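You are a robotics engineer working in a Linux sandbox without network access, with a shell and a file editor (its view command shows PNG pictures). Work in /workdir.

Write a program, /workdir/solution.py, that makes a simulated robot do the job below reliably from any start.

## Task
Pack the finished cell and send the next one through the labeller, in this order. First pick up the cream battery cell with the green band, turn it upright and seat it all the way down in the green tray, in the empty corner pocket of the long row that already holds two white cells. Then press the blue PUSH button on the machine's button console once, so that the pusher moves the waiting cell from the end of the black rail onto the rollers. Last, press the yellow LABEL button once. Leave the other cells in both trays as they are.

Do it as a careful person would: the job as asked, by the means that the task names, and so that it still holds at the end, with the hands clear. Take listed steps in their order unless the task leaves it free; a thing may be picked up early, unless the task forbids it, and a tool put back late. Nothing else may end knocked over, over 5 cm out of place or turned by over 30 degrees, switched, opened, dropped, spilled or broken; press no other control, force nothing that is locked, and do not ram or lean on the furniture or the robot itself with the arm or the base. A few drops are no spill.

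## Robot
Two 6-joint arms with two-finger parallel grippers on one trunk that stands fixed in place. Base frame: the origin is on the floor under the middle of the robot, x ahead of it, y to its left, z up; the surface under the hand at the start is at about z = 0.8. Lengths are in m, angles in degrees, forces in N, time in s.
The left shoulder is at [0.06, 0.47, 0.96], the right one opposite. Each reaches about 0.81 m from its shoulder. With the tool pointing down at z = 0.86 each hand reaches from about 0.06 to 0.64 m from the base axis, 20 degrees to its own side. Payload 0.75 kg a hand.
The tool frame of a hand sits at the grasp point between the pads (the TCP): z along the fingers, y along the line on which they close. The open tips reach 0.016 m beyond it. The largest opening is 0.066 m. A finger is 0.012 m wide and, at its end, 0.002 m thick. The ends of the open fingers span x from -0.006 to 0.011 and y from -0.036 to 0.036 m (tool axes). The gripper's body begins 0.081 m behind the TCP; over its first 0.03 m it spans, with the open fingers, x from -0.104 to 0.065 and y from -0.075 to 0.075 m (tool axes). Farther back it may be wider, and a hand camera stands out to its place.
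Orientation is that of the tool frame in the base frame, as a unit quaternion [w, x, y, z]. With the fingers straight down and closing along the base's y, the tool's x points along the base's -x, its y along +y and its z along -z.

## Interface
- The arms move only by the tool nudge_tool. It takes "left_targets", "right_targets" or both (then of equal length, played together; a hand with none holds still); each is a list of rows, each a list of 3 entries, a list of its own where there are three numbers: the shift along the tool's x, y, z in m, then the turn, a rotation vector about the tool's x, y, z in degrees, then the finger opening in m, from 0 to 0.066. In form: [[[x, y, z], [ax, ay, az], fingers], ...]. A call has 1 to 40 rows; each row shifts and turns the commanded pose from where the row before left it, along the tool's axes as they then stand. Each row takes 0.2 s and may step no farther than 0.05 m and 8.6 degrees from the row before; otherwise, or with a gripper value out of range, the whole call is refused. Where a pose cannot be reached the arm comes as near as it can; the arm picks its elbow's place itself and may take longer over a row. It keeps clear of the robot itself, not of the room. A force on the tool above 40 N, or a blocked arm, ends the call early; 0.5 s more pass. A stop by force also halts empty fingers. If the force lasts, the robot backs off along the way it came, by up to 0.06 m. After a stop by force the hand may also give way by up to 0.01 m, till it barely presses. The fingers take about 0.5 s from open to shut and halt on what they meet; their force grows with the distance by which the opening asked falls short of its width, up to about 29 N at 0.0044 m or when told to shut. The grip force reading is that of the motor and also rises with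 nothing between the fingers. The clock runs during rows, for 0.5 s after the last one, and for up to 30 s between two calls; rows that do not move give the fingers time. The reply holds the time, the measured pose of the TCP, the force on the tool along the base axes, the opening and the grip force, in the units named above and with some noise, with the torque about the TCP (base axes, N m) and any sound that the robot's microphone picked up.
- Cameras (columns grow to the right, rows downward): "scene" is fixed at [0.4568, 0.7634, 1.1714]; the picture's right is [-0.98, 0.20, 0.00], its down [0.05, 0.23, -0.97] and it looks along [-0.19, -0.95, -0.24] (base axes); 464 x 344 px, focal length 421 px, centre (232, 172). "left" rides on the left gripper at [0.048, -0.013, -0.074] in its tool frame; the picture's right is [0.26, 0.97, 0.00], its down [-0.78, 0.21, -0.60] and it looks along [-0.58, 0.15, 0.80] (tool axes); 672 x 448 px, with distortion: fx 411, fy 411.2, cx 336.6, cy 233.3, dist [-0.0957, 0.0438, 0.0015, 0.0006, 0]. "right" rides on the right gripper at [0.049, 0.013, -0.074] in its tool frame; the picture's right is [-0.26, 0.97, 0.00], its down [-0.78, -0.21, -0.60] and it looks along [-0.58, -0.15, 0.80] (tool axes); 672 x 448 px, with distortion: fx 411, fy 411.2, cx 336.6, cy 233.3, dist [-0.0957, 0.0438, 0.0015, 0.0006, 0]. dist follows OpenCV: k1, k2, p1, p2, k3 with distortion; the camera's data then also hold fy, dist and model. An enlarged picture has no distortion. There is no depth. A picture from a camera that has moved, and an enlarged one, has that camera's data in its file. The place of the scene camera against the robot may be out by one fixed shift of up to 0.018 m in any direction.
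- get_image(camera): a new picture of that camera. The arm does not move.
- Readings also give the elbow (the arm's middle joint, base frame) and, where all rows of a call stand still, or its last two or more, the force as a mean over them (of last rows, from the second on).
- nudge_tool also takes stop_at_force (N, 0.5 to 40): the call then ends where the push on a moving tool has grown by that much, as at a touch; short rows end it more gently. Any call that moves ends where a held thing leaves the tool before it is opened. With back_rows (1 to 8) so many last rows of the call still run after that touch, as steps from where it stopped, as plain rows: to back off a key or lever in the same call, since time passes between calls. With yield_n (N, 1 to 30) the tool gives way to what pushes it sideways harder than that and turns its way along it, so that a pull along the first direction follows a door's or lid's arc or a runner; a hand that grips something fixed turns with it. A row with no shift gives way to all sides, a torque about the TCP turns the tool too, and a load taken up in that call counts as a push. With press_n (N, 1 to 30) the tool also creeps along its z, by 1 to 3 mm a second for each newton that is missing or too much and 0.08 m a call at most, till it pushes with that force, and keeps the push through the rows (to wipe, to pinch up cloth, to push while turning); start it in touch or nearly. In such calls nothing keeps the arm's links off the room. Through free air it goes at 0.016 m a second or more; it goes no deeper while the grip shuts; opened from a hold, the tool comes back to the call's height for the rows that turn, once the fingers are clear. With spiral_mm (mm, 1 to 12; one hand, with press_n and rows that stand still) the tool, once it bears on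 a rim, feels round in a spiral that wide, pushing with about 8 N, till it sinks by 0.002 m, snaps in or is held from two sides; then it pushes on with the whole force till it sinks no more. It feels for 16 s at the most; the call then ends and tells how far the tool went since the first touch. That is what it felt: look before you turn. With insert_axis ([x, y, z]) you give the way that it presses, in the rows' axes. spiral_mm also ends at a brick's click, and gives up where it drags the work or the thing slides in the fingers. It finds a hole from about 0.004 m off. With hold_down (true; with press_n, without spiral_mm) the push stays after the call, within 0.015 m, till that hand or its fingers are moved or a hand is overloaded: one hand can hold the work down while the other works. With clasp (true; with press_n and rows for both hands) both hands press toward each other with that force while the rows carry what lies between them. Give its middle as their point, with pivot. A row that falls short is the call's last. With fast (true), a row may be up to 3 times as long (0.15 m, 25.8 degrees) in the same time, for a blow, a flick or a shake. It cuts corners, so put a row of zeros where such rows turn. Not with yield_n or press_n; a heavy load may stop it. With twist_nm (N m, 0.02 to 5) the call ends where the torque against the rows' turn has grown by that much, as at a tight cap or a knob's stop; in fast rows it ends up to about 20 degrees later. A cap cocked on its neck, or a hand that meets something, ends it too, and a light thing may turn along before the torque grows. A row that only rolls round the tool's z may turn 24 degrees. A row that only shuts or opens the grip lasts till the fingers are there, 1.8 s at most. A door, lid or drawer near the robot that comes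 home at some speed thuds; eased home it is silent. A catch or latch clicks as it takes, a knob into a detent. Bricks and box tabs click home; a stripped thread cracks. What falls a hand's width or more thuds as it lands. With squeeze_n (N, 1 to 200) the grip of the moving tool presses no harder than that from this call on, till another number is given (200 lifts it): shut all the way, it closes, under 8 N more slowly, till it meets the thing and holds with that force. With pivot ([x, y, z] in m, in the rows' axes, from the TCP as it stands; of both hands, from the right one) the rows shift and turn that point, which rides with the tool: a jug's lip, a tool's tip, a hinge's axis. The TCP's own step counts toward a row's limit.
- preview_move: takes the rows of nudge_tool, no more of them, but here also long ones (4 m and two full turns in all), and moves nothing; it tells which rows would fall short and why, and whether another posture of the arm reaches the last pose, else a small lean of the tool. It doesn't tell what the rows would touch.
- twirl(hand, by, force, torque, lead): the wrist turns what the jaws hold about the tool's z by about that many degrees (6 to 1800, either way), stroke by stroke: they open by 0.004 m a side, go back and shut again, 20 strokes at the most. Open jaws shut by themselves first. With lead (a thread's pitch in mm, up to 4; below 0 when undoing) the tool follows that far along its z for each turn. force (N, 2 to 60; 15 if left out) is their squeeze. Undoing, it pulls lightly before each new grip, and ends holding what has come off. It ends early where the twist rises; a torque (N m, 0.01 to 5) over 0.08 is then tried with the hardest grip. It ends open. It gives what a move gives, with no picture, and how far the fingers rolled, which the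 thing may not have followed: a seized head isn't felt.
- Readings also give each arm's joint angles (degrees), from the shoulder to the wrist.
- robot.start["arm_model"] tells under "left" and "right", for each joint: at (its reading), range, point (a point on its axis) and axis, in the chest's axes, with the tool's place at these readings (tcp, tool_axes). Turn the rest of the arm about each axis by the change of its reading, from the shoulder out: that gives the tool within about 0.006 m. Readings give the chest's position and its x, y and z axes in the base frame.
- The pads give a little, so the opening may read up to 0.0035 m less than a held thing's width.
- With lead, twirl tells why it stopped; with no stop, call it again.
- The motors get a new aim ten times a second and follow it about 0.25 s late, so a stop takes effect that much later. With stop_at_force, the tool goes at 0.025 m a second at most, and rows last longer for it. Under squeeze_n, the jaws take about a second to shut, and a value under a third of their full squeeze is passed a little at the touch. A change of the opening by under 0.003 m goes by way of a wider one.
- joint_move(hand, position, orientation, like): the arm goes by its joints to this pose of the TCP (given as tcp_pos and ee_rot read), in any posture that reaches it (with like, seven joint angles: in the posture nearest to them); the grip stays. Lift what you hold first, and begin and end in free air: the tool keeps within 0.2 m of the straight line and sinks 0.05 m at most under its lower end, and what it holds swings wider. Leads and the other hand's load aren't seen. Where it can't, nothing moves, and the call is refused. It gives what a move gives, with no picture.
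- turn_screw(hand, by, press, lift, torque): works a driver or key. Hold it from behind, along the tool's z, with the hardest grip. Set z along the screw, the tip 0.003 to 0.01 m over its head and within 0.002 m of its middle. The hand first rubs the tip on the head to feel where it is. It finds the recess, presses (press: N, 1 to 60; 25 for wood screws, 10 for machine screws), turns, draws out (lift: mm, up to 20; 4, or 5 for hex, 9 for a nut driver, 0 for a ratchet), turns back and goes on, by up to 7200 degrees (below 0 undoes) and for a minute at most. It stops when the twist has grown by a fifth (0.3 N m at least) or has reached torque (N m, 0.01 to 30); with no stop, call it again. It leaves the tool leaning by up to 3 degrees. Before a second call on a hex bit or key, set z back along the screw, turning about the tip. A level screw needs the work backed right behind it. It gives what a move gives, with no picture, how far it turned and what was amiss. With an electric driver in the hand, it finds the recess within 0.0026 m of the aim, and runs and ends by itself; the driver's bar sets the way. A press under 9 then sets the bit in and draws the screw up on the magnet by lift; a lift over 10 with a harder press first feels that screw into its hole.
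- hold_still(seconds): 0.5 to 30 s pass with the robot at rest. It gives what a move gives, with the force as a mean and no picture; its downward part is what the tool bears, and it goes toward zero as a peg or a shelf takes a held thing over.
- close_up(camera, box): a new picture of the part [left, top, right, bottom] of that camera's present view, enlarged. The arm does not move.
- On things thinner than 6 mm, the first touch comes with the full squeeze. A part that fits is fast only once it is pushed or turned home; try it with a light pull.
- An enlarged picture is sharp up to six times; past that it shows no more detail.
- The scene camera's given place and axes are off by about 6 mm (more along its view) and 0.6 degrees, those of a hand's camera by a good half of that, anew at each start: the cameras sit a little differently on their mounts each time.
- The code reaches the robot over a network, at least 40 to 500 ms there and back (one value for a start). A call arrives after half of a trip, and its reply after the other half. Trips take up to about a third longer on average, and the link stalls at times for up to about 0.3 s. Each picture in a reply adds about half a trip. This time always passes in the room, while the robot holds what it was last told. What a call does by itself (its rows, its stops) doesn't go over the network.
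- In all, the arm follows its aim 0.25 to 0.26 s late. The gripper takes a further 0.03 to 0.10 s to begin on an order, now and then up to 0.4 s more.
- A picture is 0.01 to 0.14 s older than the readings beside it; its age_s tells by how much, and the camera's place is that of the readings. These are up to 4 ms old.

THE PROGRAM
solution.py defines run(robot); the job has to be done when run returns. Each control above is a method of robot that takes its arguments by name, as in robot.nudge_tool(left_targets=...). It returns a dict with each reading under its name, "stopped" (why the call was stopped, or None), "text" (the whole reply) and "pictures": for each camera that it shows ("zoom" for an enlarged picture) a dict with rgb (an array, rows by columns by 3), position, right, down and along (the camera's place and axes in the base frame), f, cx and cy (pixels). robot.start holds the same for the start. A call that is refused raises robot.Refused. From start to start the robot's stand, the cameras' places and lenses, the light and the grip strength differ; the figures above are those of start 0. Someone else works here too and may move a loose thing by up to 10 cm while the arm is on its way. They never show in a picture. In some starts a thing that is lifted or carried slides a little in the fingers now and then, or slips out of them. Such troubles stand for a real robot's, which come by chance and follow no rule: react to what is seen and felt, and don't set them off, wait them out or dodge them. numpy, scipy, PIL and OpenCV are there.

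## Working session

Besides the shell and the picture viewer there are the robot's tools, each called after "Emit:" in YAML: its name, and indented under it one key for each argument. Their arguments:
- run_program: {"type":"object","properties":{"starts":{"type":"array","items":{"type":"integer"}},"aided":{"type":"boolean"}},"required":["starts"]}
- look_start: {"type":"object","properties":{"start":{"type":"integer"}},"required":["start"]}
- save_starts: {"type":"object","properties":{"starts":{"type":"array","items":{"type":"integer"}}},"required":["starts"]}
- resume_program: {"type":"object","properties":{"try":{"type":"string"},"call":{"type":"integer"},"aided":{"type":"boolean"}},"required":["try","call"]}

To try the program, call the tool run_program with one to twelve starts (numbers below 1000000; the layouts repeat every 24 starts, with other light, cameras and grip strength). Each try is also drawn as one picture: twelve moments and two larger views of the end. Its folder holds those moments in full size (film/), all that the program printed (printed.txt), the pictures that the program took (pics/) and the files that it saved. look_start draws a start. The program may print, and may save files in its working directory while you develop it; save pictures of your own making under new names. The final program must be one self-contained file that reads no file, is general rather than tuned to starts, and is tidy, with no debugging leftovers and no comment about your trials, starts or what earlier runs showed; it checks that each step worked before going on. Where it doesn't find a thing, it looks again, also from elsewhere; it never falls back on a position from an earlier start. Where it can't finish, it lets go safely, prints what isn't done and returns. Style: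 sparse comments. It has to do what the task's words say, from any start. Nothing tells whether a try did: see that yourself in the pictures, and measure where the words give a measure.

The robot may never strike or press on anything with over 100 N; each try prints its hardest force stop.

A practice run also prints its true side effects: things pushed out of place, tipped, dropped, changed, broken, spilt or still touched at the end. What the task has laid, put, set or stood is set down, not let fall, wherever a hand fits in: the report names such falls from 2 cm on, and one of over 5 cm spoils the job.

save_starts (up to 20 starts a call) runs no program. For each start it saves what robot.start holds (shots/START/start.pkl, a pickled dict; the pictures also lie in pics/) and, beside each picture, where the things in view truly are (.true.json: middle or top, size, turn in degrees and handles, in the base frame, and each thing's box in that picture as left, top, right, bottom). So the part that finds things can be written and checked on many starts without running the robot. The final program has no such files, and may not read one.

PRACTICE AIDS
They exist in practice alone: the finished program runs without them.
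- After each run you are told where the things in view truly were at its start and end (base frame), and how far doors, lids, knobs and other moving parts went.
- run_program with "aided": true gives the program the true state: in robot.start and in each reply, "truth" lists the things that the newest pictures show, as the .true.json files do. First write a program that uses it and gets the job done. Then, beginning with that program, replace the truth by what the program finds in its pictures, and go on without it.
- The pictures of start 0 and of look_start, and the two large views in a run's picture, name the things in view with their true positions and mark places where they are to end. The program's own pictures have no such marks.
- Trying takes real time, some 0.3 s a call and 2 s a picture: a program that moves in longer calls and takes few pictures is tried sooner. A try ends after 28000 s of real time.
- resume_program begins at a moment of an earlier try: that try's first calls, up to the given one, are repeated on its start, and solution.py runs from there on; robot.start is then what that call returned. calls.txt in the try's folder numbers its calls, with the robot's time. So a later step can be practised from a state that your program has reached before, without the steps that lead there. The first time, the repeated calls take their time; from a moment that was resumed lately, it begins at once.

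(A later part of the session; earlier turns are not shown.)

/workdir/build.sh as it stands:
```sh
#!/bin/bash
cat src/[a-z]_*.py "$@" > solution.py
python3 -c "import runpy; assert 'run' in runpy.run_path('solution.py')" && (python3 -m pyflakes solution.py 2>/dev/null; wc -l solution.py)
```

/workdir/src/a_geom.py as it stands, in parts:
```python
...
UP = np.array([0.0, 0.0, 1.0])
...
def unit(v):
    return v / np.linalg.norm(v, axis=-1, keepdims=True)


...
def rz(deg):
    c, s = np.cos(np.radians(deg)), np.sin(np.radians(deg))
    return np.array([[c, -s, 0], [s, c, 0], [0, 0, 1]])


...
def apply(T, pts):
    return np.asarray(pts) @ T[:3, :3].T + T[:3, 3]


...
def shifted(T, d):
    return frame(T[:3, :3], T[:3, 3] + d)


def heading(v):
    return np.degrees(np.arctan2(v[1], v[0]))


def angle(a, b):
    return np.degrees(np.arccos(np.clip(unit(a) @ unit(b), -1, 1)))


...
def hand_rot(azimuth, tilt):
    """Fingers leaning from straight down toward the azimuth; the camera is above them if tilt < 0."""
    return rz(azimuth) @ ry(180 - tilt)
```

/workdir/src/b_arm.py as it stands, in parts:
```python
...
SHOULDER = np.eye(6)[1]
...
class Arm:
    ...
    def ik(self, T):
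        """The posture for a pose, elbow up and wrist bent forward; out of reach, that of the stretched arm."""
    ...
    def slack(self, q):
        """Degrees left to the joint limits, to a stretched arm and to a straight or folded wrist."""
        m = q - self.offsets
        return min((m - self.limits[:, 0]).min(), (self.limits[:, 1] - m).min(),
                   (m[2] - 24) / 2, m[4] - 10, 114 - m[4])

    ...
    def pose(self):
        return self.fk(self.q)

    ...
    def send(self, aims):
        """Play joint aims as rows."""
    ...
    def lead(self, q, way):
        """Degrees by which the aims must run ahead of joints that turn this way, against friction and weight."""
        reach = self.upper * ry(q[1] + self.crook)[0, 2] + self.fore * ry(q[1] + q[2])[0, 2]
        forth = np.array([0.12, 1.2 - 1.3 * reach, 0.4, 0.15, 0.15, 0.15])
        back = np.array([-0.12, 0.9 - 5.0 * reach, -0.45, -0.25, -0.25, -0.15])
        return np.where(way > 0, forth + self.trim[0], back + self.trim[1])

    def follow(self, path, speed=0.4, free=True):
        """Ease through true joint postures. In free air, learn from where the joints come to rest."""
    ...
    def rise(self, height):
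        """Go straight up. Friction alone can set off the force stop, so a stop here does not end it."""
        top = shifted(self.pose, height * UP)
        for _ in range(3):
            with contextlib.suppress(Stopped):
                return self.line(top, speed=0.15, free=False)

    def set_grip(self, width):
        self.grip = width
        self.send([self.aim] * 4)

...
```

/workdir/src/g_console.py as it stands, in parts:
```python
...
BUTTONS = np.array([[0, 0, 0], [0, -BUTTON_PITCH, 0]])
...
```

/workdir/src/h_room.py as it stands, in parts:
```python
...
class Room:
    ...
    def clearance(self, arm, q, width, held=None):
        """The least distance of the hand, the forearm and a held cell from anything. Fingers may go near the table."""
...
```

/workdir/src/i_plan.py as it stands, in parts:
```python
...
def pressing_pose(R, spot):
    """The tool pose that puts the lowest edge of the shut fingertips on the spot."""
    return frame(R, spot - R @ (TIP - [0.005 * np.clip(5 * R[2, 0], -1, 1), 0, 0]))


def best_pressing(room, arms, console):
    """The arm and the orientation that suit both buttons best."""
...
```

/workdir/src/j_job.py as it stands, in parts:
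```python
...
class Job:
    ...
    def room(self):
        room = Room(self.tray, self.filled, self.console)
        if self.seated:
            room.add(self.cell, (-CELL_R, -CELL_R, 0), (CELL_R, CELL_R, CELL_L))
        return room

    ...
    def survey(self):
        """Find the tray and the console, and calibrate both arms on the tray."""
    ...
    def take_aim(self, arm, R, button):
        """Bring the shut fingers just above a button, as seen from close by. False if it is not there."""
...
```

Emit:
run_program:
  starts: [0,1,2,5]
  aided: true

```text
start 0: the program ran to its end; ended at 2040 s after 1086 calls; force stops 12, the hardest at 40 N; side effects: none; picture: runs/021_start0/film.png
truly, at the start (base frame, m): labelled cell middle [0.38, 0.195, 0.811], turned 0.0 degrees; green finished tray pocket two top [0.371, 0.067, 0.803], turned 180.0 degrees; blue push button middle [0.517, 0.031, 0.857], slid to -0.0 (shut 0.0, open 0.003); yellow label button middle [0.517, -0.009, 0.857], slid to -0.0 (shut 0.0, open 0.003); stock cell middle [0.371, -0.047, 0.838], turned -90.0 degrees; stock cell middle [0.371, -0.009, 0.838], turned -90.0 degrees; stock cell middle [0.409, -0.047, 0.838], turned -90.0 degrees; green finished tray middle [0.39, 0.01, 0.813], turned 180.0 degrees; red emergency stop middle [0.517, -0.142, 0.877], slid to 0.0 (shut 0.0, open 0.006); black reset button middle [0.517, -0.089, 0.857], slid to -0.0 (shut 0.0, open 0.003); green cycle button middle [0.517, -0.049, 0.857], slid to -0.0 (shut 0.0, open 0.003); white feed button middle [0.517, 0.071, 0.857], slid to -0.0 (shut 0.0, open 0.003); new cell middle [0.519, 0.153, 0.838], turned -61.0 degrees; new cell middle [0.519, 0.191, 0.838], turned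 -99.0 degrees; red main switch middle [0.571, -0.142, 0.862], turned to 90.0 degrees (shut 0.0, open 90.0); new cell middle [0.519, 0.229, 0.838], turned 94.0 degrees
truly, at the end (base frame, m): labelled cell middle [0.38, 0.195, 0.811], turned 0.0 degrees; green finished tray pocket two top [0.371, 0.067, 0.803], turned 180.0 degrees; blue push button middle [0.517, 0.031, 0.857], slid to -0.0 (shut 0.0, open 0.003); yellow label button middle [0.517, -0.009, 0.857], slid to -0.0 (shut 0.0, open 0.003); white feed button middle [0.517, 0.071, 0.857], slid to -0.0 (shut 0.0, open 0.003); green cycle button middle [0.517, -0.049, 0.857], slid to -0.0 (shut 0.0, open 0.003); black reset button middle [0.517, -0.089, 0.857], slid to -0.0 (shut 0.0, open 0.003); new cell middle [0.519, 0.153, 0.838], turned -61.0 degrees; purple returned cell middle [0.557, 0.153, 0.838], turned -20.0 degrees; stock cell middle [0.409, -0.047, 0.838], turned -90.0 degrees; green finished tray middle [0.39, 0.01, 0.813], turned 180.0 degrees; stock cell middle [0.371, -0.009, 0.838], turned -90.0 degrees; new cell middle [0.519, 0.191, 0.838], turned -99.0 degrees; stock cell middle [0.371, -0.047, 0.838], turned -90.0 degrees; blue returned cell middle [0.557, 0.191, 0.838], turned -70.0 degrees; red emergency stop middle [0.517, -0.142, 0.877], slid to 0.0 (shut 0.0, open 0.006)
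truly, parts that move: blue push button slides from 0 (shut) to 3 (open) mm: -0 at the start, -0 to 3 on the way, -0 at the end; yellow label button slides from 0 (shut) to 3 (open) mm: -0 at the start, -0 to -0 on the way, -0 at the end; red emergency stop slides from 0 (shut) to 6 (open) mm: 0 at the start, 0 to 0 on the way, 0 at the end; black reset button slides from 0 (shut) to 3 (open) mm: -0 at the start, -0 to -0 on the way, -0 at the end; green cycle button slides from 0 (shut) to 3 (open) mm: -0 at the start, -0 to -0 on the way, -0 at the end; white feed button slides from 0 (shut) to 3 (open) mm: -0 at the start, -0 to -0 on the way, -0 at the end; red main switch turns from 0 (shut) to 90 (open) degrees: 90 at the start, 90 to 90 on the way, 90 at the end; red tester probe slides from 0 (shut) to 13 (open) mm: 0 at the start, 0 to 0 on the way, 0 at the end
left [45. 35. 74. -4. 37.  6.] stops 0
(1, 2.0) 111121S1111211111111111211 [-1.3 -8.2 16. ] [-2.9 -8.5] 26.5
(1, 3.0) 11S111S11S1111S1S111S1111111111S [-0.7 -8.5 20. ] [-2.2 -8.7] 31.2
(2, 3.0) 111S111S111121121121111111S2 [-0.8 -8.5 23. ] [-2.1 -8.9] 31.3
(3, 3.0) 111111111111111S1121211111 [-0.7 -8.6 21.8] [-1.6 -8.9] 30.8

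start 1: the program ran to its end; ended at 1916 s after 1097 calls; force stops 13, the hardest at 40 N; side effects: none; picture: runs/021_start1/film.png
truly, at the start (base frame, m): labelled cell middle [0.38, 0.145, 0.811], turned 0.0 degrees; green finished tray pocket two top [0.371, 0.017, 0.803], turned -180.0 degrees; blue push button middle [0.517, -0.019, 0.857], slid to -0.0 (shut 0.0, open 0.003); yellow label button middle [0.517, -0.059, 0.857], slid to -0.0 (shut 0.0, open 0.003); stock cell middle [0.371, -0.097, 0.838], turned -90.0 degrees; stock cell middle [0.409, -0.097, 0.838], turned -90.0 degrees; stock cell middle [0.371, -0.059, 0.838], turned -90.0 degrees; red emergency stop middle [0.517, -0.192, 0.877], slid to 0.0 (shut 0.0, open 0.006); green finished tray middle [0.39, -0.04, 0.813], turned -180.0 degrees; black reset button middle [0.517, -0.139, 0.857], slid to -0.0 (shut 0.0, open 0.003); green cycle button middle [0.517, -0.099, 0.857], slid to -0.0 (shut 0.0, open 0.003); red main switch middle [0.571, -0.192, 0.862], turned to 90.0 degrees (shut 0.0, open 90.0); white feed button middle [0.517, 0.021, 0.857], slid to -0.0 (shut 0.0, open 0.003); new cell middle [0.519, 0.103, 0.838], turned -61.0 degrees; new cell middle [0.519, 0.141, 0.838], turned -99.0 degrees; new cell middle [0.519, 0.179, 0.838], turned 94.0 degrees
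truly, at the end (base frame, m): labelled cell middle [0.38, 0.145, 0.811], turned 0.0 degrees; green finished tray pocket two top [0.371, 0.017, 0.803], turned -180.0 degrees; blue push button middle [0.517, -0.019, 0.857], slid to -0.0 (shut 0.0, open 0.003); yellow label button middle [0.517, -0.059, 0.857], slid to -0.0 (shut 0.0, open 0.003); white feed button middle [0.517, 0.021, 0.857], slid to -0.0 (shut 0.0, open 0.003); green cycle button middle [0.517, -0.099, 0.857], slid to -0.0 (shut 0.0, open 0.003); black reset button middle [0.517, -0.139, 0.857], slid to -0.0 (shut 0.0, open 0.003); new cell middle [0.519, 0.103, 0.838], turned -61.0 degrees; stock cell middle [0.409, -0.097, 0.838], turned -90.0 degrees; purple returned cell middle [0.557, 0.103, 0.838], turned -20.0 degrees; green finished tray middle [0.39, -0.04, 0.813], turned -180.0 degrees; stock cell middle [0.371, -0.059, 0.838], turned -90.0 degrees; red emergency stop middle [0.517, -0.192, 0.877], slid to 0.0 (shut 0.0, open 0.006); stock cell middle [0.371, -0.097, 0.838], turned -90.0 degrees; new cell middle [0.519, 0.141, 0.838], turned -99.0 degrees; blue returned cell middle [0.557, 0.141, 0.838], turned -70.0 degrees
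truly, parts that move: blue push button slides from 0 (shut) to 3 (open) mm: -0 at the start, -0 to 3 on the way, -0 at the end; yellow label button slides from 0 (shut) to 3 (open) mm: -0 at the start, -0 to -0 on the way, -0 at the end; red emergency stop slides from 0 (shut) to 6 (open) mm: 0 at the start, 0 to 0 on the way, 0 at the end; black reset button slides from 0 (shut) to 3 (open) mm: -0 at the start, -0 to -0 on the way, -0 at the end; green cycle button slides from 0 (shut) to 3 (open) mm: -0 at the start, -0 to -0 on the way, -0 at the end; red main switch turns from 0 (shut) to 90 (open) degrees: 90 at the start, 90 to 90 on the way, 90 at the end; white feed button slides from 0 (shut) to 3 (open) mm: -0 at the start, -0 to -0 on the way, -0 at the end; red tester probe slides from 0 (shut) to 13 (open) mm: 0 at the start, 0 to 0 on the way, 0 at the end
right [ 41.  42.  61.  16.  46. -28.] stops 0
(1, 2.0) 11S112111111S1S11121S11S11S1111 [-0.8 -6.1 14.6] [-1.6 -6.4] 23.7
(1, 3.0) 11111S11211S1S111111S11111111 [-0.6 -6.2 25. ] [-1.5 -6.4] 31.4
(2, 3.0) 11111111S2211S1111S111111111 [-0.5 -6.1 23.7] [-1.6 -6.3] 28.8
(3, 3.0) 2121111111111211112111111 [-0.5 -6.2 25. ] [-1.4 -6.4] 31.1

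start 2: the program ran to its end; ended at 1770 s after 1100 calls; force stops 12, the hardest at 40 N; side effects: none; picture: runs/021_start2/film.png
truly, at the start (base frame, m): labelled cell middle [0.38, 0.095, 0.811], turned 0.0 degrees; green finished tray pocket two top [0.371, -0.033, 0.803], turned -180.0 degrees; blue push button middle [0.517, -0.069, 0.857], slid to -0.0 (shut 0.0, open 0.003); yellow label button middle [0.517, -0.109, 0.857], slid to -0.0 (shut 0.0, open 0.003); stock cell middle [0.371, -0.147, 0.838], turned -90.0 degrees; red emergency stop middle [0.517, -0.242, 0.877], slid to 0.0 (shut 0.0, open 0.006); stock cell middle [0.409, -0.147, 0.838], turned -90.0 degrees; stock cell middle [0.371, -0.109, 0.838], turned -90.0 degrees; black reset button middle [0.517, -0.189, 0.857], slid to -0.0 (shut 0.0, open 0.003); green cycle button middle [0.517, -0.149, 0.857], slid to -0.0 (shut 0.0, open 0.003); green finished tray middle [0.39, -0.09, 0.813], turned -180.0 degrees; red main switch middle [0.571, -0.242, 0.862], turned to 90.0 degrees (shut 0.0, open 90.0); white feed button middle [0.517, -0.029, 0.857], slid to -0.0 (shut 0.0, open 0.003); new cell middle [0.519, 0.091, 0.838], turned -99.0 degrees; new cell middle [0.519, 0.129, 0.838], turned 94.0 degrees; new cell middle [0.519, 0.053, 0.838], turned -61.0 degrees
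truly, at the end (base frame, m): labelled cell middle [0.38, 0.095, 0.811], turned 0.0 degrees; green finished tray pocket two top [0.371, -0.033, 0.803], turned -180.0 degrees; blue push button middle [0.517, -0.069, 0.857], slid to -0.0 (shut 0.0, open 0.003); yellow label button middle [0.517, -0.109, 0.857], slid to -0.0 (shut 0.0, open 0.003); white feed button middle [0.517, -0.029, 0.857], slid to -0.0 (shut 0.0, open 0.003); green cycle button middle [0.517, -0.149, 0.857], slid to -0.0 (shut 0.0, open 0.003); black reset button middle [0.517, -0.189, 0.857], slid to -0.0 (shut 0.0, open 0.003); new cell middle [0.519, 0.053, 0.838], turned -61.0 degrees; purple returned cell middle [0.557, 0.053, 0.838], turned -20.0 degrees; stock cell middle [0.409, -0.147, 0.838], turned -90.0 degrees; green finished tray middle [0.39, -0.09, 0.813], turned -180.0 degrees; stock cell middle [0.371, -0.109, 0.838], turned -90.0 degrees; new cell middle [0.519, 0.091, 0.838], turned -99.0 degrees; blue returned cell middle [0.557, 0.091, 0.838], turned -70.0 degrees; red emergency stop middle [0.517, -0.242, 0.877], slid to 0.0 (shut 0.0, open 0.006); stock cell middle [0.371, -0.147, 0.838], turned -90.0 degrees
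truly, parts that move: blue push button slides from 0 (shut) to 3 (open) mm: -0 at the start, -0 to 3 on the way, -0 at the end; yellow label button slides from 0 (shut) to 3 (open) mm: -0 at the start, -0 to -0 on the way, -0 at the end; red emergency stop slides from 0 (shut) to 6 (open) mm: 0 at the start, 0 to 0 on the way, 0 at the end; black reset button slides from 0 (shut) to 3 (open) mm: -0 at the start, -0 to -0 on the way, -0 at the end; green cycle button slides from 0 (shut) to 3 (open) mm: -0 at the start, -0 to -0 on the way, -0 at the end; red main switch turns from 0 (shut) to 90 (open) degrees: 90 at the start, 90 to 90 on the way, 90 at the end; white feed button slides from 0 (shut) to 3 (open) mm: -0 at the start, -0 to -0 on the way, -0 at the end
right [41. 41. 57. -1. 61.  1.] stops 0
(1, 2.0) 1121S1S21211111111111S211111 [-0.9 -5.9 19. ] [-2.  -6.2] 27.1
(1, 3.0) 11111S1111S1111S1111S1S1S11111S1 [-0.7 -6.  22.7] [-1.8 -6.3] 30.9
(2, 3.0) 1111111111111S1111111111S11 [-0.6 -6.  25.6] [-2.9 -6.4] 32.8
(3, 3.0) 1111111111111111211112111 [-0.7 -6.1 25.4] [-1.6 -6.2] 31.7

start 5: the program ran to its end; ended at 2151 s after 1082 calls; force stops 6, the hardest at 40 N; side effects: none; picture: runs/021_start5/film.png
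truly, at the start (base frame, m): labelled cell middle [0.38, 0.095, 0.811], turned 0.0 degrees; green finished tray pocket two top [0.371, -0.033, 0.803], turned -180.0 degrees; blue push button middle [0.517, -0.069, 0.857], slid to -0.0 (shut 0.0, open 0.003); yellow label button middle [0.517, -0.109, 0.857], slid to -0.0 (shut 0.0, open 0.003); stock cell middle [0.371, -0.147, 0.838], turned -90.0 degrees; red emergency stop middle [0.517, -0.242, 0.877], slid to 0.0 (shut 0.0, open 0.006); stock cell middle [0.409, -0.147, 0.838], turned -90.0 degrees; stock cell middle [0.371, -0.109, 0.838], turned -90.0 degrees; black reset button middle [0.517, -0.189, 0.857], slid to -0.0 (shut 0.0, open 0.003); green cycle button middle [0.517, -0.149, 0.857], slid to -0.0 (shut 0.0, open 0.003); green finished tray middle [0.39, -0.09, 0.813], turned -180.0 degrees; red main switch middle [0.571, -0.242, 0.862], turned to 90.0 degrees (shut 0.0, open 90.0); white feed button middle [0.517, -0.029, 0.857], slid to -0.0 (shut 0.0, open 0.003); new cell middle [0.519, 0.053, 0.838], turned -61.0 degrees; new cell middle [0.519, 0.091, 0.838], turned -99.0 degrees; new cell middle [0.519, 0.129, 0.838], turned 94.0 degrees
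truly, at the end (base frame, m): labelled cell middle [0.38, 0.095, 0.811], turned 0.0 degrees; green finished tray pocket two top [0.371, -0.033, 0.803], turned -180.0 degrees; blue push button middle [0.517, -0.069, 0.857], slid to -0.0 (shut 0.0, open 0.003); yellow label button middle [0.517, -0.109, 0.857], slid to -0.0 (shut 0.0, open 0.003); white feed button middle [0.517, -0.029, 0.857], slid to -0.0 (shut 0.0, open 0.003); green cycle button middle [0.517, -0.149, 0.857], slid to -0.0 (shut 0.0, open 0.003); black reset button middle [0.517, -0.189, 0.857], slid to -0.0 (shut 0.0, open 0.003); new cell middle [0.519, 0.053, 0.838], turned -61.0 degrees; purple returned cell middle [0.557, 0.053, 0.838], turned -20.0 degrees; stock cell middle [0.409, -0.147, 0.838], turned -90.0 degrees; green finished tray middle [0.39, -0.09, 0.813], turned -180.0 degrees; stock cell middle [0.371, -0.109, 0.838], turned -90.0 degrees; new cell middle [0.519, 0.091, 0.838], turned -99.0 degrees; red emergency stop middle [0.517, -0.242, 0.877], slid to 0.0 (shut 0.0, open 0.006); blue returned cell middle [0.557, 0.091, 0.838], turned -70.0 degrees; stock cell middle [0.371, -0.147, 0.838], turned -90.0 degrees
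truly, parts that move: blue push button slides from 0 (shut) to 3 (open) mm: -0 at the start, -0 to 3 on the way, -0 at the end; yellow label button slides from 0 (shut) to 3 (open) mm: -0 at the start, -0 to -0 on the way, -0 at the end; red emergency stop slides from 0 (shut) to 6 (open) mm: 0 at the start, 0 to 0 on the way, 0 at the end; black reset button slides from 0 (shut) to 3 (open) mm: -0 at the start, -0 to -0 on the way, -0 at the end; green cycle button slides from 0 (shut) to 3 (open) mm: -0 at the start, -0 to -0 on the way, -0 at the end; red main switch turns from 0 (shut) to 90 (open) degrees: 90 at the start, 90 to 90 on the way, 90 at the end; white feed button slides from 0 (shut) to 3 (open) mm: -0 at the start, -0 to -0 on the way, -0 at the end
right [41. 42. 56. -0. 63.  2.] stops 0
(1, 2.0) 21211111S21211111111112111 [-0.6 -5.7 20.1] [-1.7 -5.9] 25.2
(1, 3.0) 1111S11S111S1111111111111111 [-0.7 -5.8 23.4] [-1.3 -6. ] 31.9
(2, 3.0) 111111111111111S0211111S111 [-0.7 -5.8 22.9] [-2. -6.] 31.2
(3, 3.0) 1112111112111111111111111 [-0.1 -5.8 23.4] [-1.1 -6. ] 31.4
```

```bash
cd /workdir && ls runs/021_start1 && grep -n -i "click" runs/021_start1/calls.txt | head -8 | cut -c1-400; ls runs/*/log.pkl | tail -3; python3 - <<'EOF'
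import pickle,glob
n=0
for f in sorted(glob.glob('runs/*/log.pkl'))[::-1]:
    for name,kw,r in pickle.load(open(f,'rb')):
        if str(r.get('heard')).count('click')>1:
            print(f,r['heard']); print(r['text'][:1500]); n+=1; break
    if n: break
EOF
```

```text
calls.txt
film
film.png
pics
printed.txt
solution.py
runs/013_start0/log.pkl
runs/013_start1/log.pkl
runs/013_start2/log.pkl
runs/013_start2/log.pkl click, click
time_s: 320.8
left_tcp_pos: [0.2212, 0.333, 1.134]
left_ee_rot: [-0.009, -0.004, 1.0, -0.006]
left_force: [0.1, 0.3, 0.5]
left_wrist_torque: [0.01, 0.01, 0.04]
left_grip_width: 0.066
left_grip_force: 0.0
left_joint angles: [39.2, -25.8, 0.0, 100.8, 1.3, 105.4, 39.9]
left_elbow: [0.0, 0.519, 1.2562]
right_tcp_pos: [0.5156, -0.1074, 0.8762]
right_ee_rot: [0.155, -0.342, 0.925, 0.057]
right_force: [-5.7, -3.6, 16.0]
right_wrist_torque: [-0.38, 0.38, 0.0]
right_grip_width: 0.0
right_grip_force: 15.6
right_joint angles: [38.3, 38.2, 0.0, 70.0, 0.8, 52.8, -2.7]
right_elbow: [0.242, -0.326, 1.1589]
right joints allow a turn about the tool's z of: [170.0, -170.0]
chest position: [-0.0004, -0.0, 0.96]
chest axes: [[1.0, 0.0, 0.0003], [0.0, 1.0, 0.0], [-0.0003, 0.0, 1.0]]
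heard: click, click
```

```bash
cd /workdir && cat > dev/exp9.py <<'EOF'

def run(robot):
    job=Job(robot); job.survey()
    arm,R0=best_pressing(job.room(),job.arms,job.console); arm.set_grip(0.0)
    az=heading(R0[:,2]); tilt=angle(R0[:,2],-UP); b=apply(job.console,BUTTONS[0]); rad=heading(b-arm.shoulder)
    print(arm.side,az,tilt,rad)
    B=[0,2.2,.1,0,.2,0]
    V=[('base',R0,0,B),('j3-',R0,0,[0,2.4,-.5,0,.2,0]),('j3+',R0,0,[0,2.0,.6,0,.2,0]),('j5+',R0,0,[0,2.1,.1,0,1.2,0]),('open',R0,.004,B),
       ('t50',hand_rot(az,50),0,B),('t10',hand_rot(rad,12),0,B),('roll',R0@rz(-70*arm.sign),0,B),('side',hand_rot(rad-arm.sign*50,30),0,B)]
    last=None
    for name,R,g,st in V:
        P=[pressing_pose(R,b+h*UP) for h in (.008,.04)]
        if min(job.room().clearance(arm,arm.ik(T),g) for T in P)<0.004 or min(arm.slack(arm.ik(T)) for T in P)<1: print(name,'no'); continue
        arm.set_grip(g)
        if R is not last:
            try:
                arm.rise(.03)
                if not job.take_aim(arm,R,0): print(name,'noaim'); continue
            except Stopped: print(name,'stop'); continue
            q0=arm.q; ready=arm.pose; last=R; o=unit((ready[:3,3]-arm.shoulder)*[1,1,0])
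        S=''; D=[]
        for k in range(16):
            try:
                if k or name[0]=='j' or name=='open': arm.follow([q0-2.0*SHOULDER+[0,0,-.3,0,0,0]],speed=.3,free=False); arm.follow([q0],speed=.15)
            except Stopped: S+='s'; arm.rise(.02); continue
            m=arm.motors+st; a0=arm.aim; a1=np.where(np.array(st)!=0,m+arm.lead(m,np.sign(st)),a0)
            d0=(arm.pose-ready)[:3,3]; c=arm.clicks; s=''
            try: arm.send([a0+(a1-a0)*(i+1)/2 for i in range(2)])
            except Stopped: s='S'
            d=(arm.pose-ready)[:3,3]; D.append((1000*d0@o,1000*d0[2],1000*d@o,1000*d[2],np.linalg.norm(arm.reply[arm.side+'_force'])))
            S+=str(arm.clicks-c)+s
        print(name,q0.round()[1:5],S,np.median(D,0).round(1))
        arm.rise(.015)
    arm.rise(.04)
EOF
./build.sh dev/exp9.py
```

```text
1379 solution.py
```

Emit:
run_program:
  starts: [0,1,2,5]
  aided: true

```text
start 0: the program ran to its end; ended at 990 s after 407 calls; force stops 3, the hardest at 40 N; side effects: none; picture: runs/022_start0/film.png
truly, at the start (base frame, m): labelled cell middle [0.38, 0.195, 0.811], turned 0.0 degrees; green finished tray pocket two top [0.371, 0.067, 0.803], turned 180.0 degrees; blue push button middle [0.517, 0.031, 0.857], slid to -0.0 (shut 0.0, open 0.003); yellow label button middle [0.517, -0.009, 0.857], slid to -0.0 (shut 0.0, open 0.003); stock cell middle [0.371, -0.047, 0.838], turned -90.0 degrees; stock cell middle [0.371, -0.009, 0.838], turned -90.0 degrees; stock cell middle [0.409, -0.047, 0.838], turned -90.0 degrees; green finished tray middle [0.39, 0.01, 0.813], turned 180.0 degrees; red emergency stop middle [0.517, -0.142, 0.877], slid to 0.0 (shut 0.0, open 0.006); black reset button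 middle [0.517, -0.089, 0.857], slid to -0.0 (shut 0.0, open 0.003); green cycle button middle [0.517, -0.049, 0.857], slid to -0.0 (shut 0.0, open 0.003); white feed button middle [0.517, 0.071, 0.857], slid to -0.0 (shut 0.0, open 0.003); new cell middle [0.519, 0.153, 0.838], turned -61.0 degrees; new cell middle [0.519, 0.191, 0.838], turned -99.0 degrees; red main switch middle [0.571, -0.142, 0.862], turned to 90.0 degrees (shut 0.0, open 90.0); new cell middle [0.519, 0.229, 0.838], turned 94.0 degrees
truly, at the end (base frame, m): labelled cell middle [0.38, 0.195, 0.811], turned 0.0 degrees; green finished tray pocket two top [0.371, 0.067, 0.803], turned 180.0 degrees; blue push button middle [0.517, 0.031, 0.857], slid to -0.0 (shut 0.0, open 0.003); yellow label button middle [0.517, -0.009, 0.857], slid to -0.0 (shut 0.0, open 0.003); white feed button middle [0.517, 0.071, 0.857], slid to -0.0 (shut 0.0, open 0.003); green cycle button middle [0.517, -0.049, 0.857], slid to -0.0 (shut 0.0, open 0.003); black reset button middle [0.517, -0.089, 0.857], slid to -0.0 (shut 0.0, open 0.003); new cell middle [0.519, 0.153, 0.838], turned -61.0 degrees; stock cell middle [0.409, -0.047, 0.838], turned -90.0 degrees; purple returned cell middle [0.557, 0.153, 0.838], turned -20.0 degrees; green finished tray middle [0.39, 0.01, 0.813], turned 180.0 degrees; stock cell middle [0.371, -0.009, 0.838], turned -90.0 degrees; red emergency stop middle [0.517, -0.142, 0.877], slid to 0.0 (shut 0.0, open 0.006); new cell middle [0.519, 0.191, 0.838], turned -99.0 degrees; stock cell middle [0.371, -0.047, 0.838], turned -90.0 degrees; blue returned cell middle [0.557, 0.191, 0.838], turned -70.0 degrees
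truly, parts that move: blue push button slides from 0 (shut) to 3 (open) mm: -0 at the start, -0 to 3 on the way, -0 at the end; yellow label button slides from 0 (shut) to 3 (open) mm: -0 at the start, -0 to -0 on the way, -0 at the end; red emergency stop slides from 0 (shut) to 6 (open) mm: 0 at the start, 0 to 0 on the way, 0 at the end; black reset button slides from 0 (shut) to 3 (open) mm: -0 at the start, -0 to -0 on the way, -0 at the end; green cycle button slides from 0 (shut) to 3 (open) mm: -0 at the start, -0 to -0 on the way, -0 at the end; white feed button slides from 0 (shut) to 3 (open) mm: -0 at the start, -0 to -0 on the way, -0 at the end; red main switch turns from 0 (shut) to 90 (open) degrees: 90 at the start, 90 to 90 on the way, 90 at the end; red tester probe slides from 0 (shut) to 13 (open) mm: 0 at the start, 0 to 0 on the way, 0 at the end
left -50.0 34.999999999999986 -43.57969893584211
base [37. 75.  8. 34.] 1111112122121211 [ 0.2 -0.1 -0.8 -7.5 16.2]
j3- [37. 75.  8. 34.] 11211S11111112211S [-0.6 -1.   0.9 -7.3 24.8]
j3+ [37. 75.  8. 34.] 1111111111211111 [-0.1 -0.1 -0.9 -7.6 16.1]
j5+ [37. 75.  8. 34.] 1111111111111111 [ 0.4  0.1 -1.1 -7.4 16.6]
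open [37. 75.  8. 34.] 2111111121112111 [ 0.3  0.4 -0.7 -7.6 18.3]
t50 no
t10 no
roll [36. 78.  9. 31.] 1112111111121111 [-0.   0.5 -1.1 -7.9 17.9]
side [ 50.  50. -28.  66.] 11111S11111111111 [-0.   0.  -0.4 -5.1 20.6]

start 1: the program ran to its end; ended at 935 s after 407 calls; force stops 2, the hardest at 40 N; side effects: none; picture: runs/022_start1/film.png
truly, at the start (base frame, m): labelled cell middle [0.38, 0.145, 0.811], turned 0.0 degrees; green finished tray pocket two top [0.371, 0.017, 0.803], turned -180.0 degrees; blue push button middle [0.517, -0.019, 0.857], slid to -0.0 (shut 0.0, open 0.003); yellow label button middle [0.517, -0.059, 0.857], slid to -0.0 (shut 0.0, open 0.003); stock cell middle [0.371, -0.097, 0.838], turned -90.0 degrees; stock cell middle [0.409, -0.097, 0.838], turned -90.0 degrees; stock cell middle [0.371, -0.059, 0.838], turned -90.0 degrees; red emergency stop middle [0.517, -0.192, 0.877], slid to 0.0 (shut 0.0, open 0.006); green finished tray middle [0.39, -0.04, 0.813], turned -180.0 degrees; black reset button middle [0.517, -0.139, 0.857], slid to -0.0 (shut 0.0, open 0.003); green cycle button middle [0.517, -0.099, 0.857], slid to -0.0 (shut 0.0, open 0.003); red main switch middle [0.571, -0.192, 0.862], turned to 90.0 degrees (shut 0.0, open 90.0); white feed button middle [0.517, 0.021, 0.857], slid to -0.0 (shut 0.0, open 0.003); new cell middle [0.519, 0.103, 0.838], turned -61.0 degrees; new cell middle [0.519, 0.141, 0.838], turned -99.0 degrees; new cell middle [0.519, 0.179, 0.838], turned 94.0 degrees
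truly, at the end (base frame, m): labelled cell middle [0.38, 0.145, 0.811], turned 0.0 degrees; green finished tray pocket two top [0.371, 0.017, 0.803], turned -180.0 degrees; blue push button middle [0.517, -0.019, 0.857], slid to -0.0 (shut 0.0, open 0.003); yellow label button middle [0.517, -0.059, 0.857], slid to -0.0 (shut 0.0, open 0.003); white feed button middle [0.517, 0.021, 0.857], slid to -0.0 (shut 0.0, open 0.003); green cycle button middle [0.517, -0.099, 0.857], slid to -0.0 (shut 0.0, open 0.003); black reset button middle [0.517, -0.139, 0.857], slid to -0.0 (shut 0.0, open 0.003); new cell middle [0.519, 0.103, 0.838], turned -61.0 degrees; stock cell middle [0.409, -0.097, 0.838], turned -90.0 degrees; purple returned cell middle [0.557, 0.103, 0.838], turned -20.0 degrees; green finished tray middle [0.39, -0.04, 0.813], turned -180.0 degrees; stock cell middle [0.371, -0.059, 0.838], turned -90.0 degrees; stock cell middle [0.371, -0.097, 0.838], turned -90.0 degrees; red emergency stop middle [0.517, -0.192, 0.877], slid to 0.0 (shut 0.0, open 0.006); new cell middle [0.519, 0.141, 0.838], turned -99.0 degrees; blue returned cell middle [0.557, 0.141, 0.838], turned -70.0 degrees
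truly, parts that move: blue push button slides from 0 (shut) to 3 (open) mm: -0 at the start, -0 to 3 on the way, -0 at the end; yellow label button slides from 0 (shut) to 3 (open) mm: -0 at the start, -0 to -0 on the way, -0 at the end; red emergency stop slides from 0 (shut) to 6 (open) mm: 0 at the start, 0 to 0 on the way, 0 at the end; black reset button slides from 0 (shut) to 3 (open) mm: -0 at the start, -0 to -0 on the way, -0 at the end; green cycle button slides from 0 (shut) to 3 (open) mm: -0 at the start, -0 to -0 on the way, -0 at the end; red main switch turns from 0 (shut) to 90 (open) degrees: 90 at the start, 90 to 90 on the way, 90 at the end; white feed button slides from 0 (shut) to 3 (open) mm: -0 at the start, -0 to -0 on the way, -0 at the end; red tester probe slides from 0 (shut) to 13 (open) mm: 0 at the start, 0 to 0 on the way, 0 at the end
right 20.0 34.999999999999986 44.21368535331057
base [ 45.  61. -23.  45.] 1111111211112121 [-0.1  0.  -0.6 -5.7 21.5]
j3- [ 45.  61. -23.  45.] 121112113S1111111 [ 0.5  0.8  1.4 -5.7 26.2]
j3+ [ 45.  61. -23.  45.] 1111112111111111 [ 0.1  0.4 -0.8 -5.7 15.8]
j5+ [ 45.  61. -23.  45.] 1111111111111111 [-0.1 -0.4 -1.2 -5.6 18.5]
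open [ 45.  61. -23.  45.] 1111111S211111111 [ 0.3  0.  -0.5 -5.7 19.7]
t50 [ 40.  78. -57.  29.] 1111111111111121 [ 0.1  0.3 -0.5 -5.6 17.5]
t10 no
roll [ 45.  61. -24.  46.] 1111111111111111 [ 0.4  0.8 -0.5 -6.9 21.7]
side no

start 2: the program ran to its end; ended at 978 s after 465 calls; force stops 4, the hardest at 40 N; side effects: none; picture: runs/022_start2/film.png
truly, at the start (base frame, m): labelled cell middle [0.38, 0.095, 0.811], turned 0.0 degrees; green finished tray pocket two top [0.371, -0.033, 0.803], turned -180.0 degrees; blue push button middle [0.517, -0.069, 0.857], slid to -0.0 (shut 0.0, open 0.003); yellow label button middle [0.517, -0.109, 0.857], slid to -0.0 (shut 0.0, open 0.003); stock cell middle [0.371, -0.147, 0.838], turned -90.0 degrees; red emergency stop middle [0.517, -0.242, 0.877], slid to 0.0 (shut 0.0, open 0.006); stock cell middle [0.409, -0.147, 0.838], turned -90.0 degrees; stock cell middle [0.371, -0.109, 0.838], turned -90.0 degrees; black reset button middle [0.517, -0.189, 0.857], slid to -0.0 (shut 0.0, open 0.003); green cycle button middle [0.517, -0.149, 0.857], slid to -0.0 (shut 0.0, open 0.003); green finished tray middle [0.39, -0.09, 0.813], turned -180.0 degrees; red main switch middle [0.571, -0.242, 0.862], turned to 90.0 degrees (shut 0.0, open 90.0); white feed button middle [0.517, -0.029, 0.857], slid to -0.0 (shut 0.0, open 0.003); new cell middle [0.519, 0.091, 0.838], turned -99.0 degrees; new cell middle [0.519, 0.129, 0.838], turned 94.0 degrees; new cell middle [0.519, 0.053, 0.838], turned -61.0 degrees
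truly, at the end (base frame, m): labelled cell middle [0.38, 0.095, 0.811], turned 0.0 degrees; green finished tray pocket two top [0.371, -0.033, 0.803], turned -180.0 degrees; blue push button middle [0.517, -0.069, 0.857], slid to -0.0 (shut 0.0, open 0.003); yellow label button middle [0.517, -0.109, 0.857], slid to -0.0 (shut 0.0, open 0.003); white feed button middle [0.517, -0.029, 0.857], slid to -0.0 (shut 0.0, open 0.003); green cycle button middle [0.517, -0.149, 0.857], slid to -0.0 (shut 0.0, open 0.003); black reset button middle [0.517, -0.189, 0.857], slid to -0.0 (shut 0.0, open 0.003); new cell middle [0.519, 0.053, 0.838], turned -61.0 degrees; stock cell middle [0.409, -0.147, 0.838], turned -90.0 degrees; purple returned cell middle [0.557, 0.053, 0.838], turned -20.0 degrees; green finished tray middle [0.39, -0.09, 0.813], turned -180.0 degrees; stock cell middle [0.371, -0.109, 0.838], turned -90.0 degrees; red emergency stop middle [0.517, -0.242, 0.877], slid to 0.0 (shut 0.0, open 0.006); stock cell middle [0.371, -0.147, 0.838], turned -90.0 degrees; new cell middle [0.519, 0.091, 0.838], turned -99.0 degrees; red main switch middle [0.571, -0.242, 0.862], turned to 90.0 degrees (shut 0.0, open 90.0)
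truly, parts that move: blue push button slides from 0 (shut) to 3 (open) mm: -0 at the start, -0 to 3 on the way, -0 at the end; yellow label button slides from 0 (shut) to 3 (open) mm: -0 at the start, -0 to -0 on the way, -0 at the end; red emergency stop slides from 0 (shut) to 6 (open) mm: 0 at the start, 0 to 0 on the way, 0 at the end; black reset button slides from 0 (shut) to 3 (open) mm: -0 at the start, -0 to -0 on the way, -0 at the end; green cycle button slides from 0 (shut) to 3 (open) mm: -0 at the start, -0 to -0 on the way, -0 at the end; red main switch turns from 0 (shut) to 90 (open) degrees: 90 at the start, 90 to 90 on the way, 90 at the end; white feed button slides from 0 (shut) to 3 (open) mm: -0 at the start, -0 to -0 on the way, -0 at the end
right 40.0 19.999999999999993 41.016164276979396
base [43. 61. -0. 56.] 11111S11111112111 [ 0.   0.4 -0.6 -4.4 18.8]
j3- [43. 61. -0. 56.] 1111111111111111 [-0.1 -0.   1.2 -4.4 28.5]
j3+ [43. 61. -0. 56.] 1111111111111111 [ 0.1 -0.5 -0.4 -4.4 17.3]
j5+ [43. 61. -0. 56.] 1111111111111121 [-0.  -0.5 -1.  -4.4 16.6]
open [43. 61. -0. 56.] 11111111111S11111 [ 0.2  0.  -0.2 -4.5 21.2]
t50 no
t10 [51. 45.  0. 72.] 1S1111111111S11111 [ 0.5  0.9 -0.5 -5.4 18.4]
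roll [42. 62. -1. 56.] 1111111211111111 [-0.  -0.  -0.6 -4.9 17.1]
side [ 46.  58. -29.  64.] 1111111111111111 [ 0.1 -0.  -0.2 -4.8 20.1]

start 5: the program ran to its end; ended at 1173 s after 468 calls; force stops 3, the hardest at 40 N; side effects: none; picture: runs/022_start5/film.png
truly, at the start (base frame, m): labelled cell middle [0.38, 0.095, 0.811], turned 0.0 degrees; green finished tray pocket two top [0.371, -0.033, 0.803], turned -180.0 degrees; blue push button middle [0.517, -0.069, 0.857], slid to -0.0 (shut 0.0, open 0.003); yellow label button middle [0.517, -0.109, 0.857], slid to -0.0 (shut 0.0, open 0.003); stock cell middle [0.371, -0.147, 0.838], turned -90.0 degrees; red emergency stop middle [0.517, -0.242, 0.877], slid to 0.0 (shut 0.0, open 0.006); stock cell middle [0.409, -0.147, 0.838], turned -90.0 degrees; stock cell middle [0.371, -0.109, 0.838], turned -90.0 degrees; black reset button middle [0.517, -0.189, 0.857], slid to -0.0 (shut 0.0, open 0.003); green cycle button middle [0.517, -0.149, 0.857], slid to -0.0 (shut 0.0, open 0.003); green finished tray middle [0.39, -0.09, 0.813], turned -180.0 degrees; red main switch middle [0.571, -0.242, 0.862], turned to 90.0 degrees (shut 0.0, open 90.0); white feed button middle [0.517, -0.029, 0.857], slid to -0.0 (shut 0.0, open 0.003); new cell middle [0.519, 0.053, 0.838], turned -61.0 degrees; new cell middle [0.519, 0.091, 0.838], turned -99.0 degrees; new cell middle [0.519, 0.129, 0.838], turned 94.0 degrees
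truly, at the end (base frame, m): labelled cell middle [0.38, 0.095, 0.811], turned 0.0 degrees; green finished tray pocket two top [0.371, -0.033, 0.803], turned -180.0 degrees; blue push button middle [0.517, -0.069, 0.857], slid to -0.0 (shut 0.0, open 0.003); yellow label button middle [0.517, -0.109, 0.857], slid to -0.0 (shut 0.0, open 0.003); white feed button middle [0.517, -0.029, 0.857], slid to -0.0 (shut 0.0, open 0.003); green cycle button middle [0.517, -0.149, 0.857], slid to -0.0 (shut 0.0, open 0.003); black reset button middle [0.517, -0.189, 0.857], slid to -0.0 (shut 0.0, open 0.003); new cell middle [0.519, 0.053, 0.838], turned -61.0 degrees; stock cell middle [0.409, -0.147, 0.838], turned -90.0 degrees; purple returned cell middle [0.557, 0.053, 0.838], turned -20.0 degrees; green finished tray middle [0.39, -0.09, 0.813], turned -180.0 degrees; stock cell middle [0.371, -0.109, 0.838], turned -90.0 degrees; red emergency stop middle [0.517, -0.242, 0.877], slid to 0.0 (shut 0.0, open 0.006); stock cell middle [0.371, -0.147, 0.838], turned -90.0 degrees; new cell middle [0.519, 0.091, 0.838], turned -99.0 degrees; blue returned cell middle [0.557, 0.091, 0.838], turned -70.0 degrees
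truly, parts that move: blue push button slides from 0 (shut) to 3 (open) mm: -0 at the start, -0 to 3 on the way, -0 at the end; yellow label button slides from 0 (shut) to 3 (open) mm: -0 at the start, -0 to -0 on the way, -0 at the end; red emergency stop slides from 0 (shut) to 6 (open) mm: 0 at the start, 0 to 0 on the way, 0 at the end; black reset button slides from 0 (shut) to 3 (open) mm: -0 at the start, -0 to -0 on the way, -0 at the end; green cycle button slides from 0 (shut) to 3 (open) mm: -0 at the start, -0 to -0 on the way, -0 at the end; red main switch turns from 0 (shut) to 90 (open) degrees: 90 at the start, 90 to 90 on the way, 90 at the end; white feed button slides from 0 (shut) to 3 (open) mm: -0 at the start, -0 to -0 on the way, -0 at the end
right 40.0 19.999999999999993 41.153696964419076
base [42. 61. -0. 56.] 1111121111111121 [-0.2  0.1 -0.7 -7.3 17.2]
j3- [42. 61. -0. 56.] 111111121S1111111 [-0.   0.3 -0.  -7.3 25.6]
j3+ [42. 61. -0. 56.] 1211111111111S111 [-0.3  0.4 -1.4 -7.3 17.3]
j5+ [42. 61. -0. 56.] 1111111211111111 [ 0.4  0.3 -1.4 -7.2 13. ]
open [42. 61. -0. 56.] 1111111111121111 [-0.3 -0.3 -1.  -7.3 19. ]
t50 no
t10 [50. 46.  0. 72.] 1111111121111111 [-0.   0.1 -0.9 -6.5 20.3]
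roll [42. 62. -1. 56.] 1111111111121111 [ 0.2  0.2 -1.  -7.2 16.8]
side [ 46.  58. -29.  63.] 211211S1122111111 [-0.   0.1 -1.  -6.5 18.4]
```

```bash
cd /workdir && ls runs/*/out.pkl && python3 - <<'EOF'
import pickle,numpy as np,glob
np.set_printoptions(precision=2,suppress=True,linewidth=200)
out=pickle.load(open(sorted(glob.glob('runs/*start2/out.pkl'))[-1],'rb'))
n=0
for rec in out:
    if rec[:,0].sum()>1 and n<2:
        print(rec[2:]); n+=1; print()
for rec in out:
    if rec[:,0].sum()==1: print(rec[2:]); break
EOF
```

```text
runs/019_start0/out.pkl
runs/020_start0/out.pkl
runs/020_start2/out.pkl
[[  1.    -1.29  -4.07   0.39   0.19   0.17  -7.5   -5.9    2.5 ]
 [  0.    -1.29  -4.17   0.47   0.18   0.18  -7.    -5.3    4.  ]
 [  0.    -1.29  -4.27   0.56   0.17   0.2   -1.3   -0.5    4.8 ]
 [  0.    -1.93  -4.57   0.66   0.12   0.07 -14.9  -11.4    2.1 ]
 [  0.    -2.    -4.47   0.78   0.1    0.07 -13.8  -11.     2.5 ]
 [  0.    -2.    -4.57   0.86   0.09   0.08  -1.    -1.1    6.8 ]
 [  0.    -2.    -4.86   0.86   0.23  -0.07 -11.6   -9.2    6.2 ]
 [  0.    -1.93  -4.96   0.92   0.26  -0.07  -9.    -8.     6.7 ]
 [  0.    -1.93  -4.96   1.01   0.26  -0.07  -7.5   -5.1    7.7 ]]

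[[  0.    -1.18  -1.5    0.36   0.18  -0.2  -12.1  -10.6    1.2 ]
 [  0.    -1.11  -2.4    0.28   0.36  -0.35 -16.5  -14.7    0.6 ]
 [  0.    -1.11  -2.5    0.36   0.35  -0.34  -3.3   -2.6    4.4 ]
 [  0.    -0.69  -2.6    0.46   0.27  -0.1    3.3    3.     6.8 ]
 [  1.    -0.6   -3.8    0.46   0.2    0.06   5.7    5.4    6.9 ]
 [  1.    -1.46  -4.19   0.54   0.21  -0.21 -16.6  -15.5    1.7 ]
 [  0.    -1.46  -4.59   0.6    0.18  -0.15 -12.9  -12.9    3.  ]
 [  0.    -1.6   -4.69   0.72   0.1   -0.11 -17.9  -16.     3.3 ]
 [  0.    -1.53  -4.69   0.72   0.3   -0.32 -11.5  -11.2    4.9 ]
 [  0.    -1.53  -4.79   0.8    0.29  -0.3   -8.4   -8.4    5.7 ]
 [  0.    -1.46  -4.79   0.88   0.32  -0.32  -7.4   -6.6    8.3 ]
 [  0.    -1.38  -4.88   0.84   0.58  -0.59 -19.1  -17.5    5.7 ]
 [  0.    -1.38  -4.88   0.93   0.58  -0.59 -15.7  -14.5    6.  ]
 [  0.    -1.24  -4.88   0.98   0.64  -0.62  -0.1   -1.    11.3 ]]

[[  0.    -1.2   -2.18   0.35   0.41  -0.53 -18.2  -15.6    0.3 ]
 [  0.    -1.2   -2.48   0.39   0.44  -0.55 -12.1   -9.9    2.7 ]
 [  0.    -1.2   -2.78   0.47   0.41  -0.5  -10.8   -9.3    3.8 ]
 [  0.    -1.12  -3.08   0.52   0.42  -0.47  -8.1   -6.8    4.8 ]
 [  0.    -0.49  -3.18   0.56   0.46  -0.32  -0.4   -0.7    6.2 ]
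 [  0.    -0.34  -3.58   0.59   0.49  -0.29  -1.9   -1.4    6.  ]
 [  1.    -0.05  -4.58   0.55   0.53  -0.2  -16.1  -13.9    1.  ]
 [  0.    -0.05  -4.78   0.63   0.52  -0.18 -13.8  -11.4    3.6 ]
 [  0.     0.03  -4.88   0.7    0.54  -0.18  -6.3   -6.1    6.4 ]
 [  0.     0.03  -4.98   0.78   0.53  -0.16   2.6    2.6   11.  ]
 [  0.     0.17  -4.98   0.84   0.6   -0.19   6.6    5.5   11.6 ]
 [  0.     0.03  -4.88   0.89   0.72  -0.38 -16.   -14.2    4.2 ]
 [  0.     0.03  -4.88   0.98   0.72  -0.38 -11.   -11.4    6.8 ]
 [  0.     0.09  -4.98   1.09   0.64  -0.26 -10.2  -10.     6.6 ]
 [  0.     0.17  -4.98   1.16   0.67  -0.28  -8.4   -8.6    9.  ]
 [  0.     0.17  -5.08   1.25   0.66  -0.27  -6.3   -5.9   11.9 ]]
```

```bash
cd /workdir && cat > dev/exp9.py <<'EOF'

def run(robot):
    job=Job(robot); job.survey()
    arm,R=best_pressing(job.room(),job.arms,job.console); arm.set_grip(0.0)
    V=[(1,2.2,.6,1.2),(2,2.2,.6,1.2),(1,2.6,.6,1.2),(2,2.0,.6,2.5),(1,2.2,.3,2.5),(1,2.0,1.2,1.2)]
    job.take_aim(arm,R,0); o=unit((arm.pose[:3,3]-arm.shoulder)*[1,1,0]); ready=shifted(arm.pose,.003*o); q0=arm.ik(ready)
    print(arm.side,q0.round())
    S=['']*len(V); D=[[] for v in V]
    for k in range(25*len(V)):
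        v=k%len(V); n,a,b,c=V[v]; st=np.array([0,a,b,0,c,0])
        try: arm.follow([q0-2.0*SHOULDER+[0,0,-.3,0,-.3,0]],speed=.3,free=False); arm.follow([q0],speed=.15)
        except Stopped: S[v]+='s'; arm.rise(.02); continue
        m=arm.motors+st; a0=arm.aim; a1=np.where(st!=0,m+arm.lead(m,np.sign(st)),a0)
        d0=(arm.pose-ready)[:3,3]; c=arm.clicks; s=''
        try: arm.send([a0+(a1-a0)*(i+1)/n for i in range(n)])
        except Stopped: s='S'
        d=(arm.pose-ready)[:3,3]; D[v].append((1000*d0@o,1000*d0[2],1000*d@o,1000*d[2],np.linalg.norm(arm.reply[arm.side+'_force'])))
        S[v]+=str(arm.clicks-c)+s
    for v,s,d in zip(V,S,D): print(v,s,np.median(d,0).round(1),np.min(d,0)[2:4].round(1))
    arm.rise(.04)
EOF
./build.sh dev/exp9.py
```

```text
1365 solution.py
```

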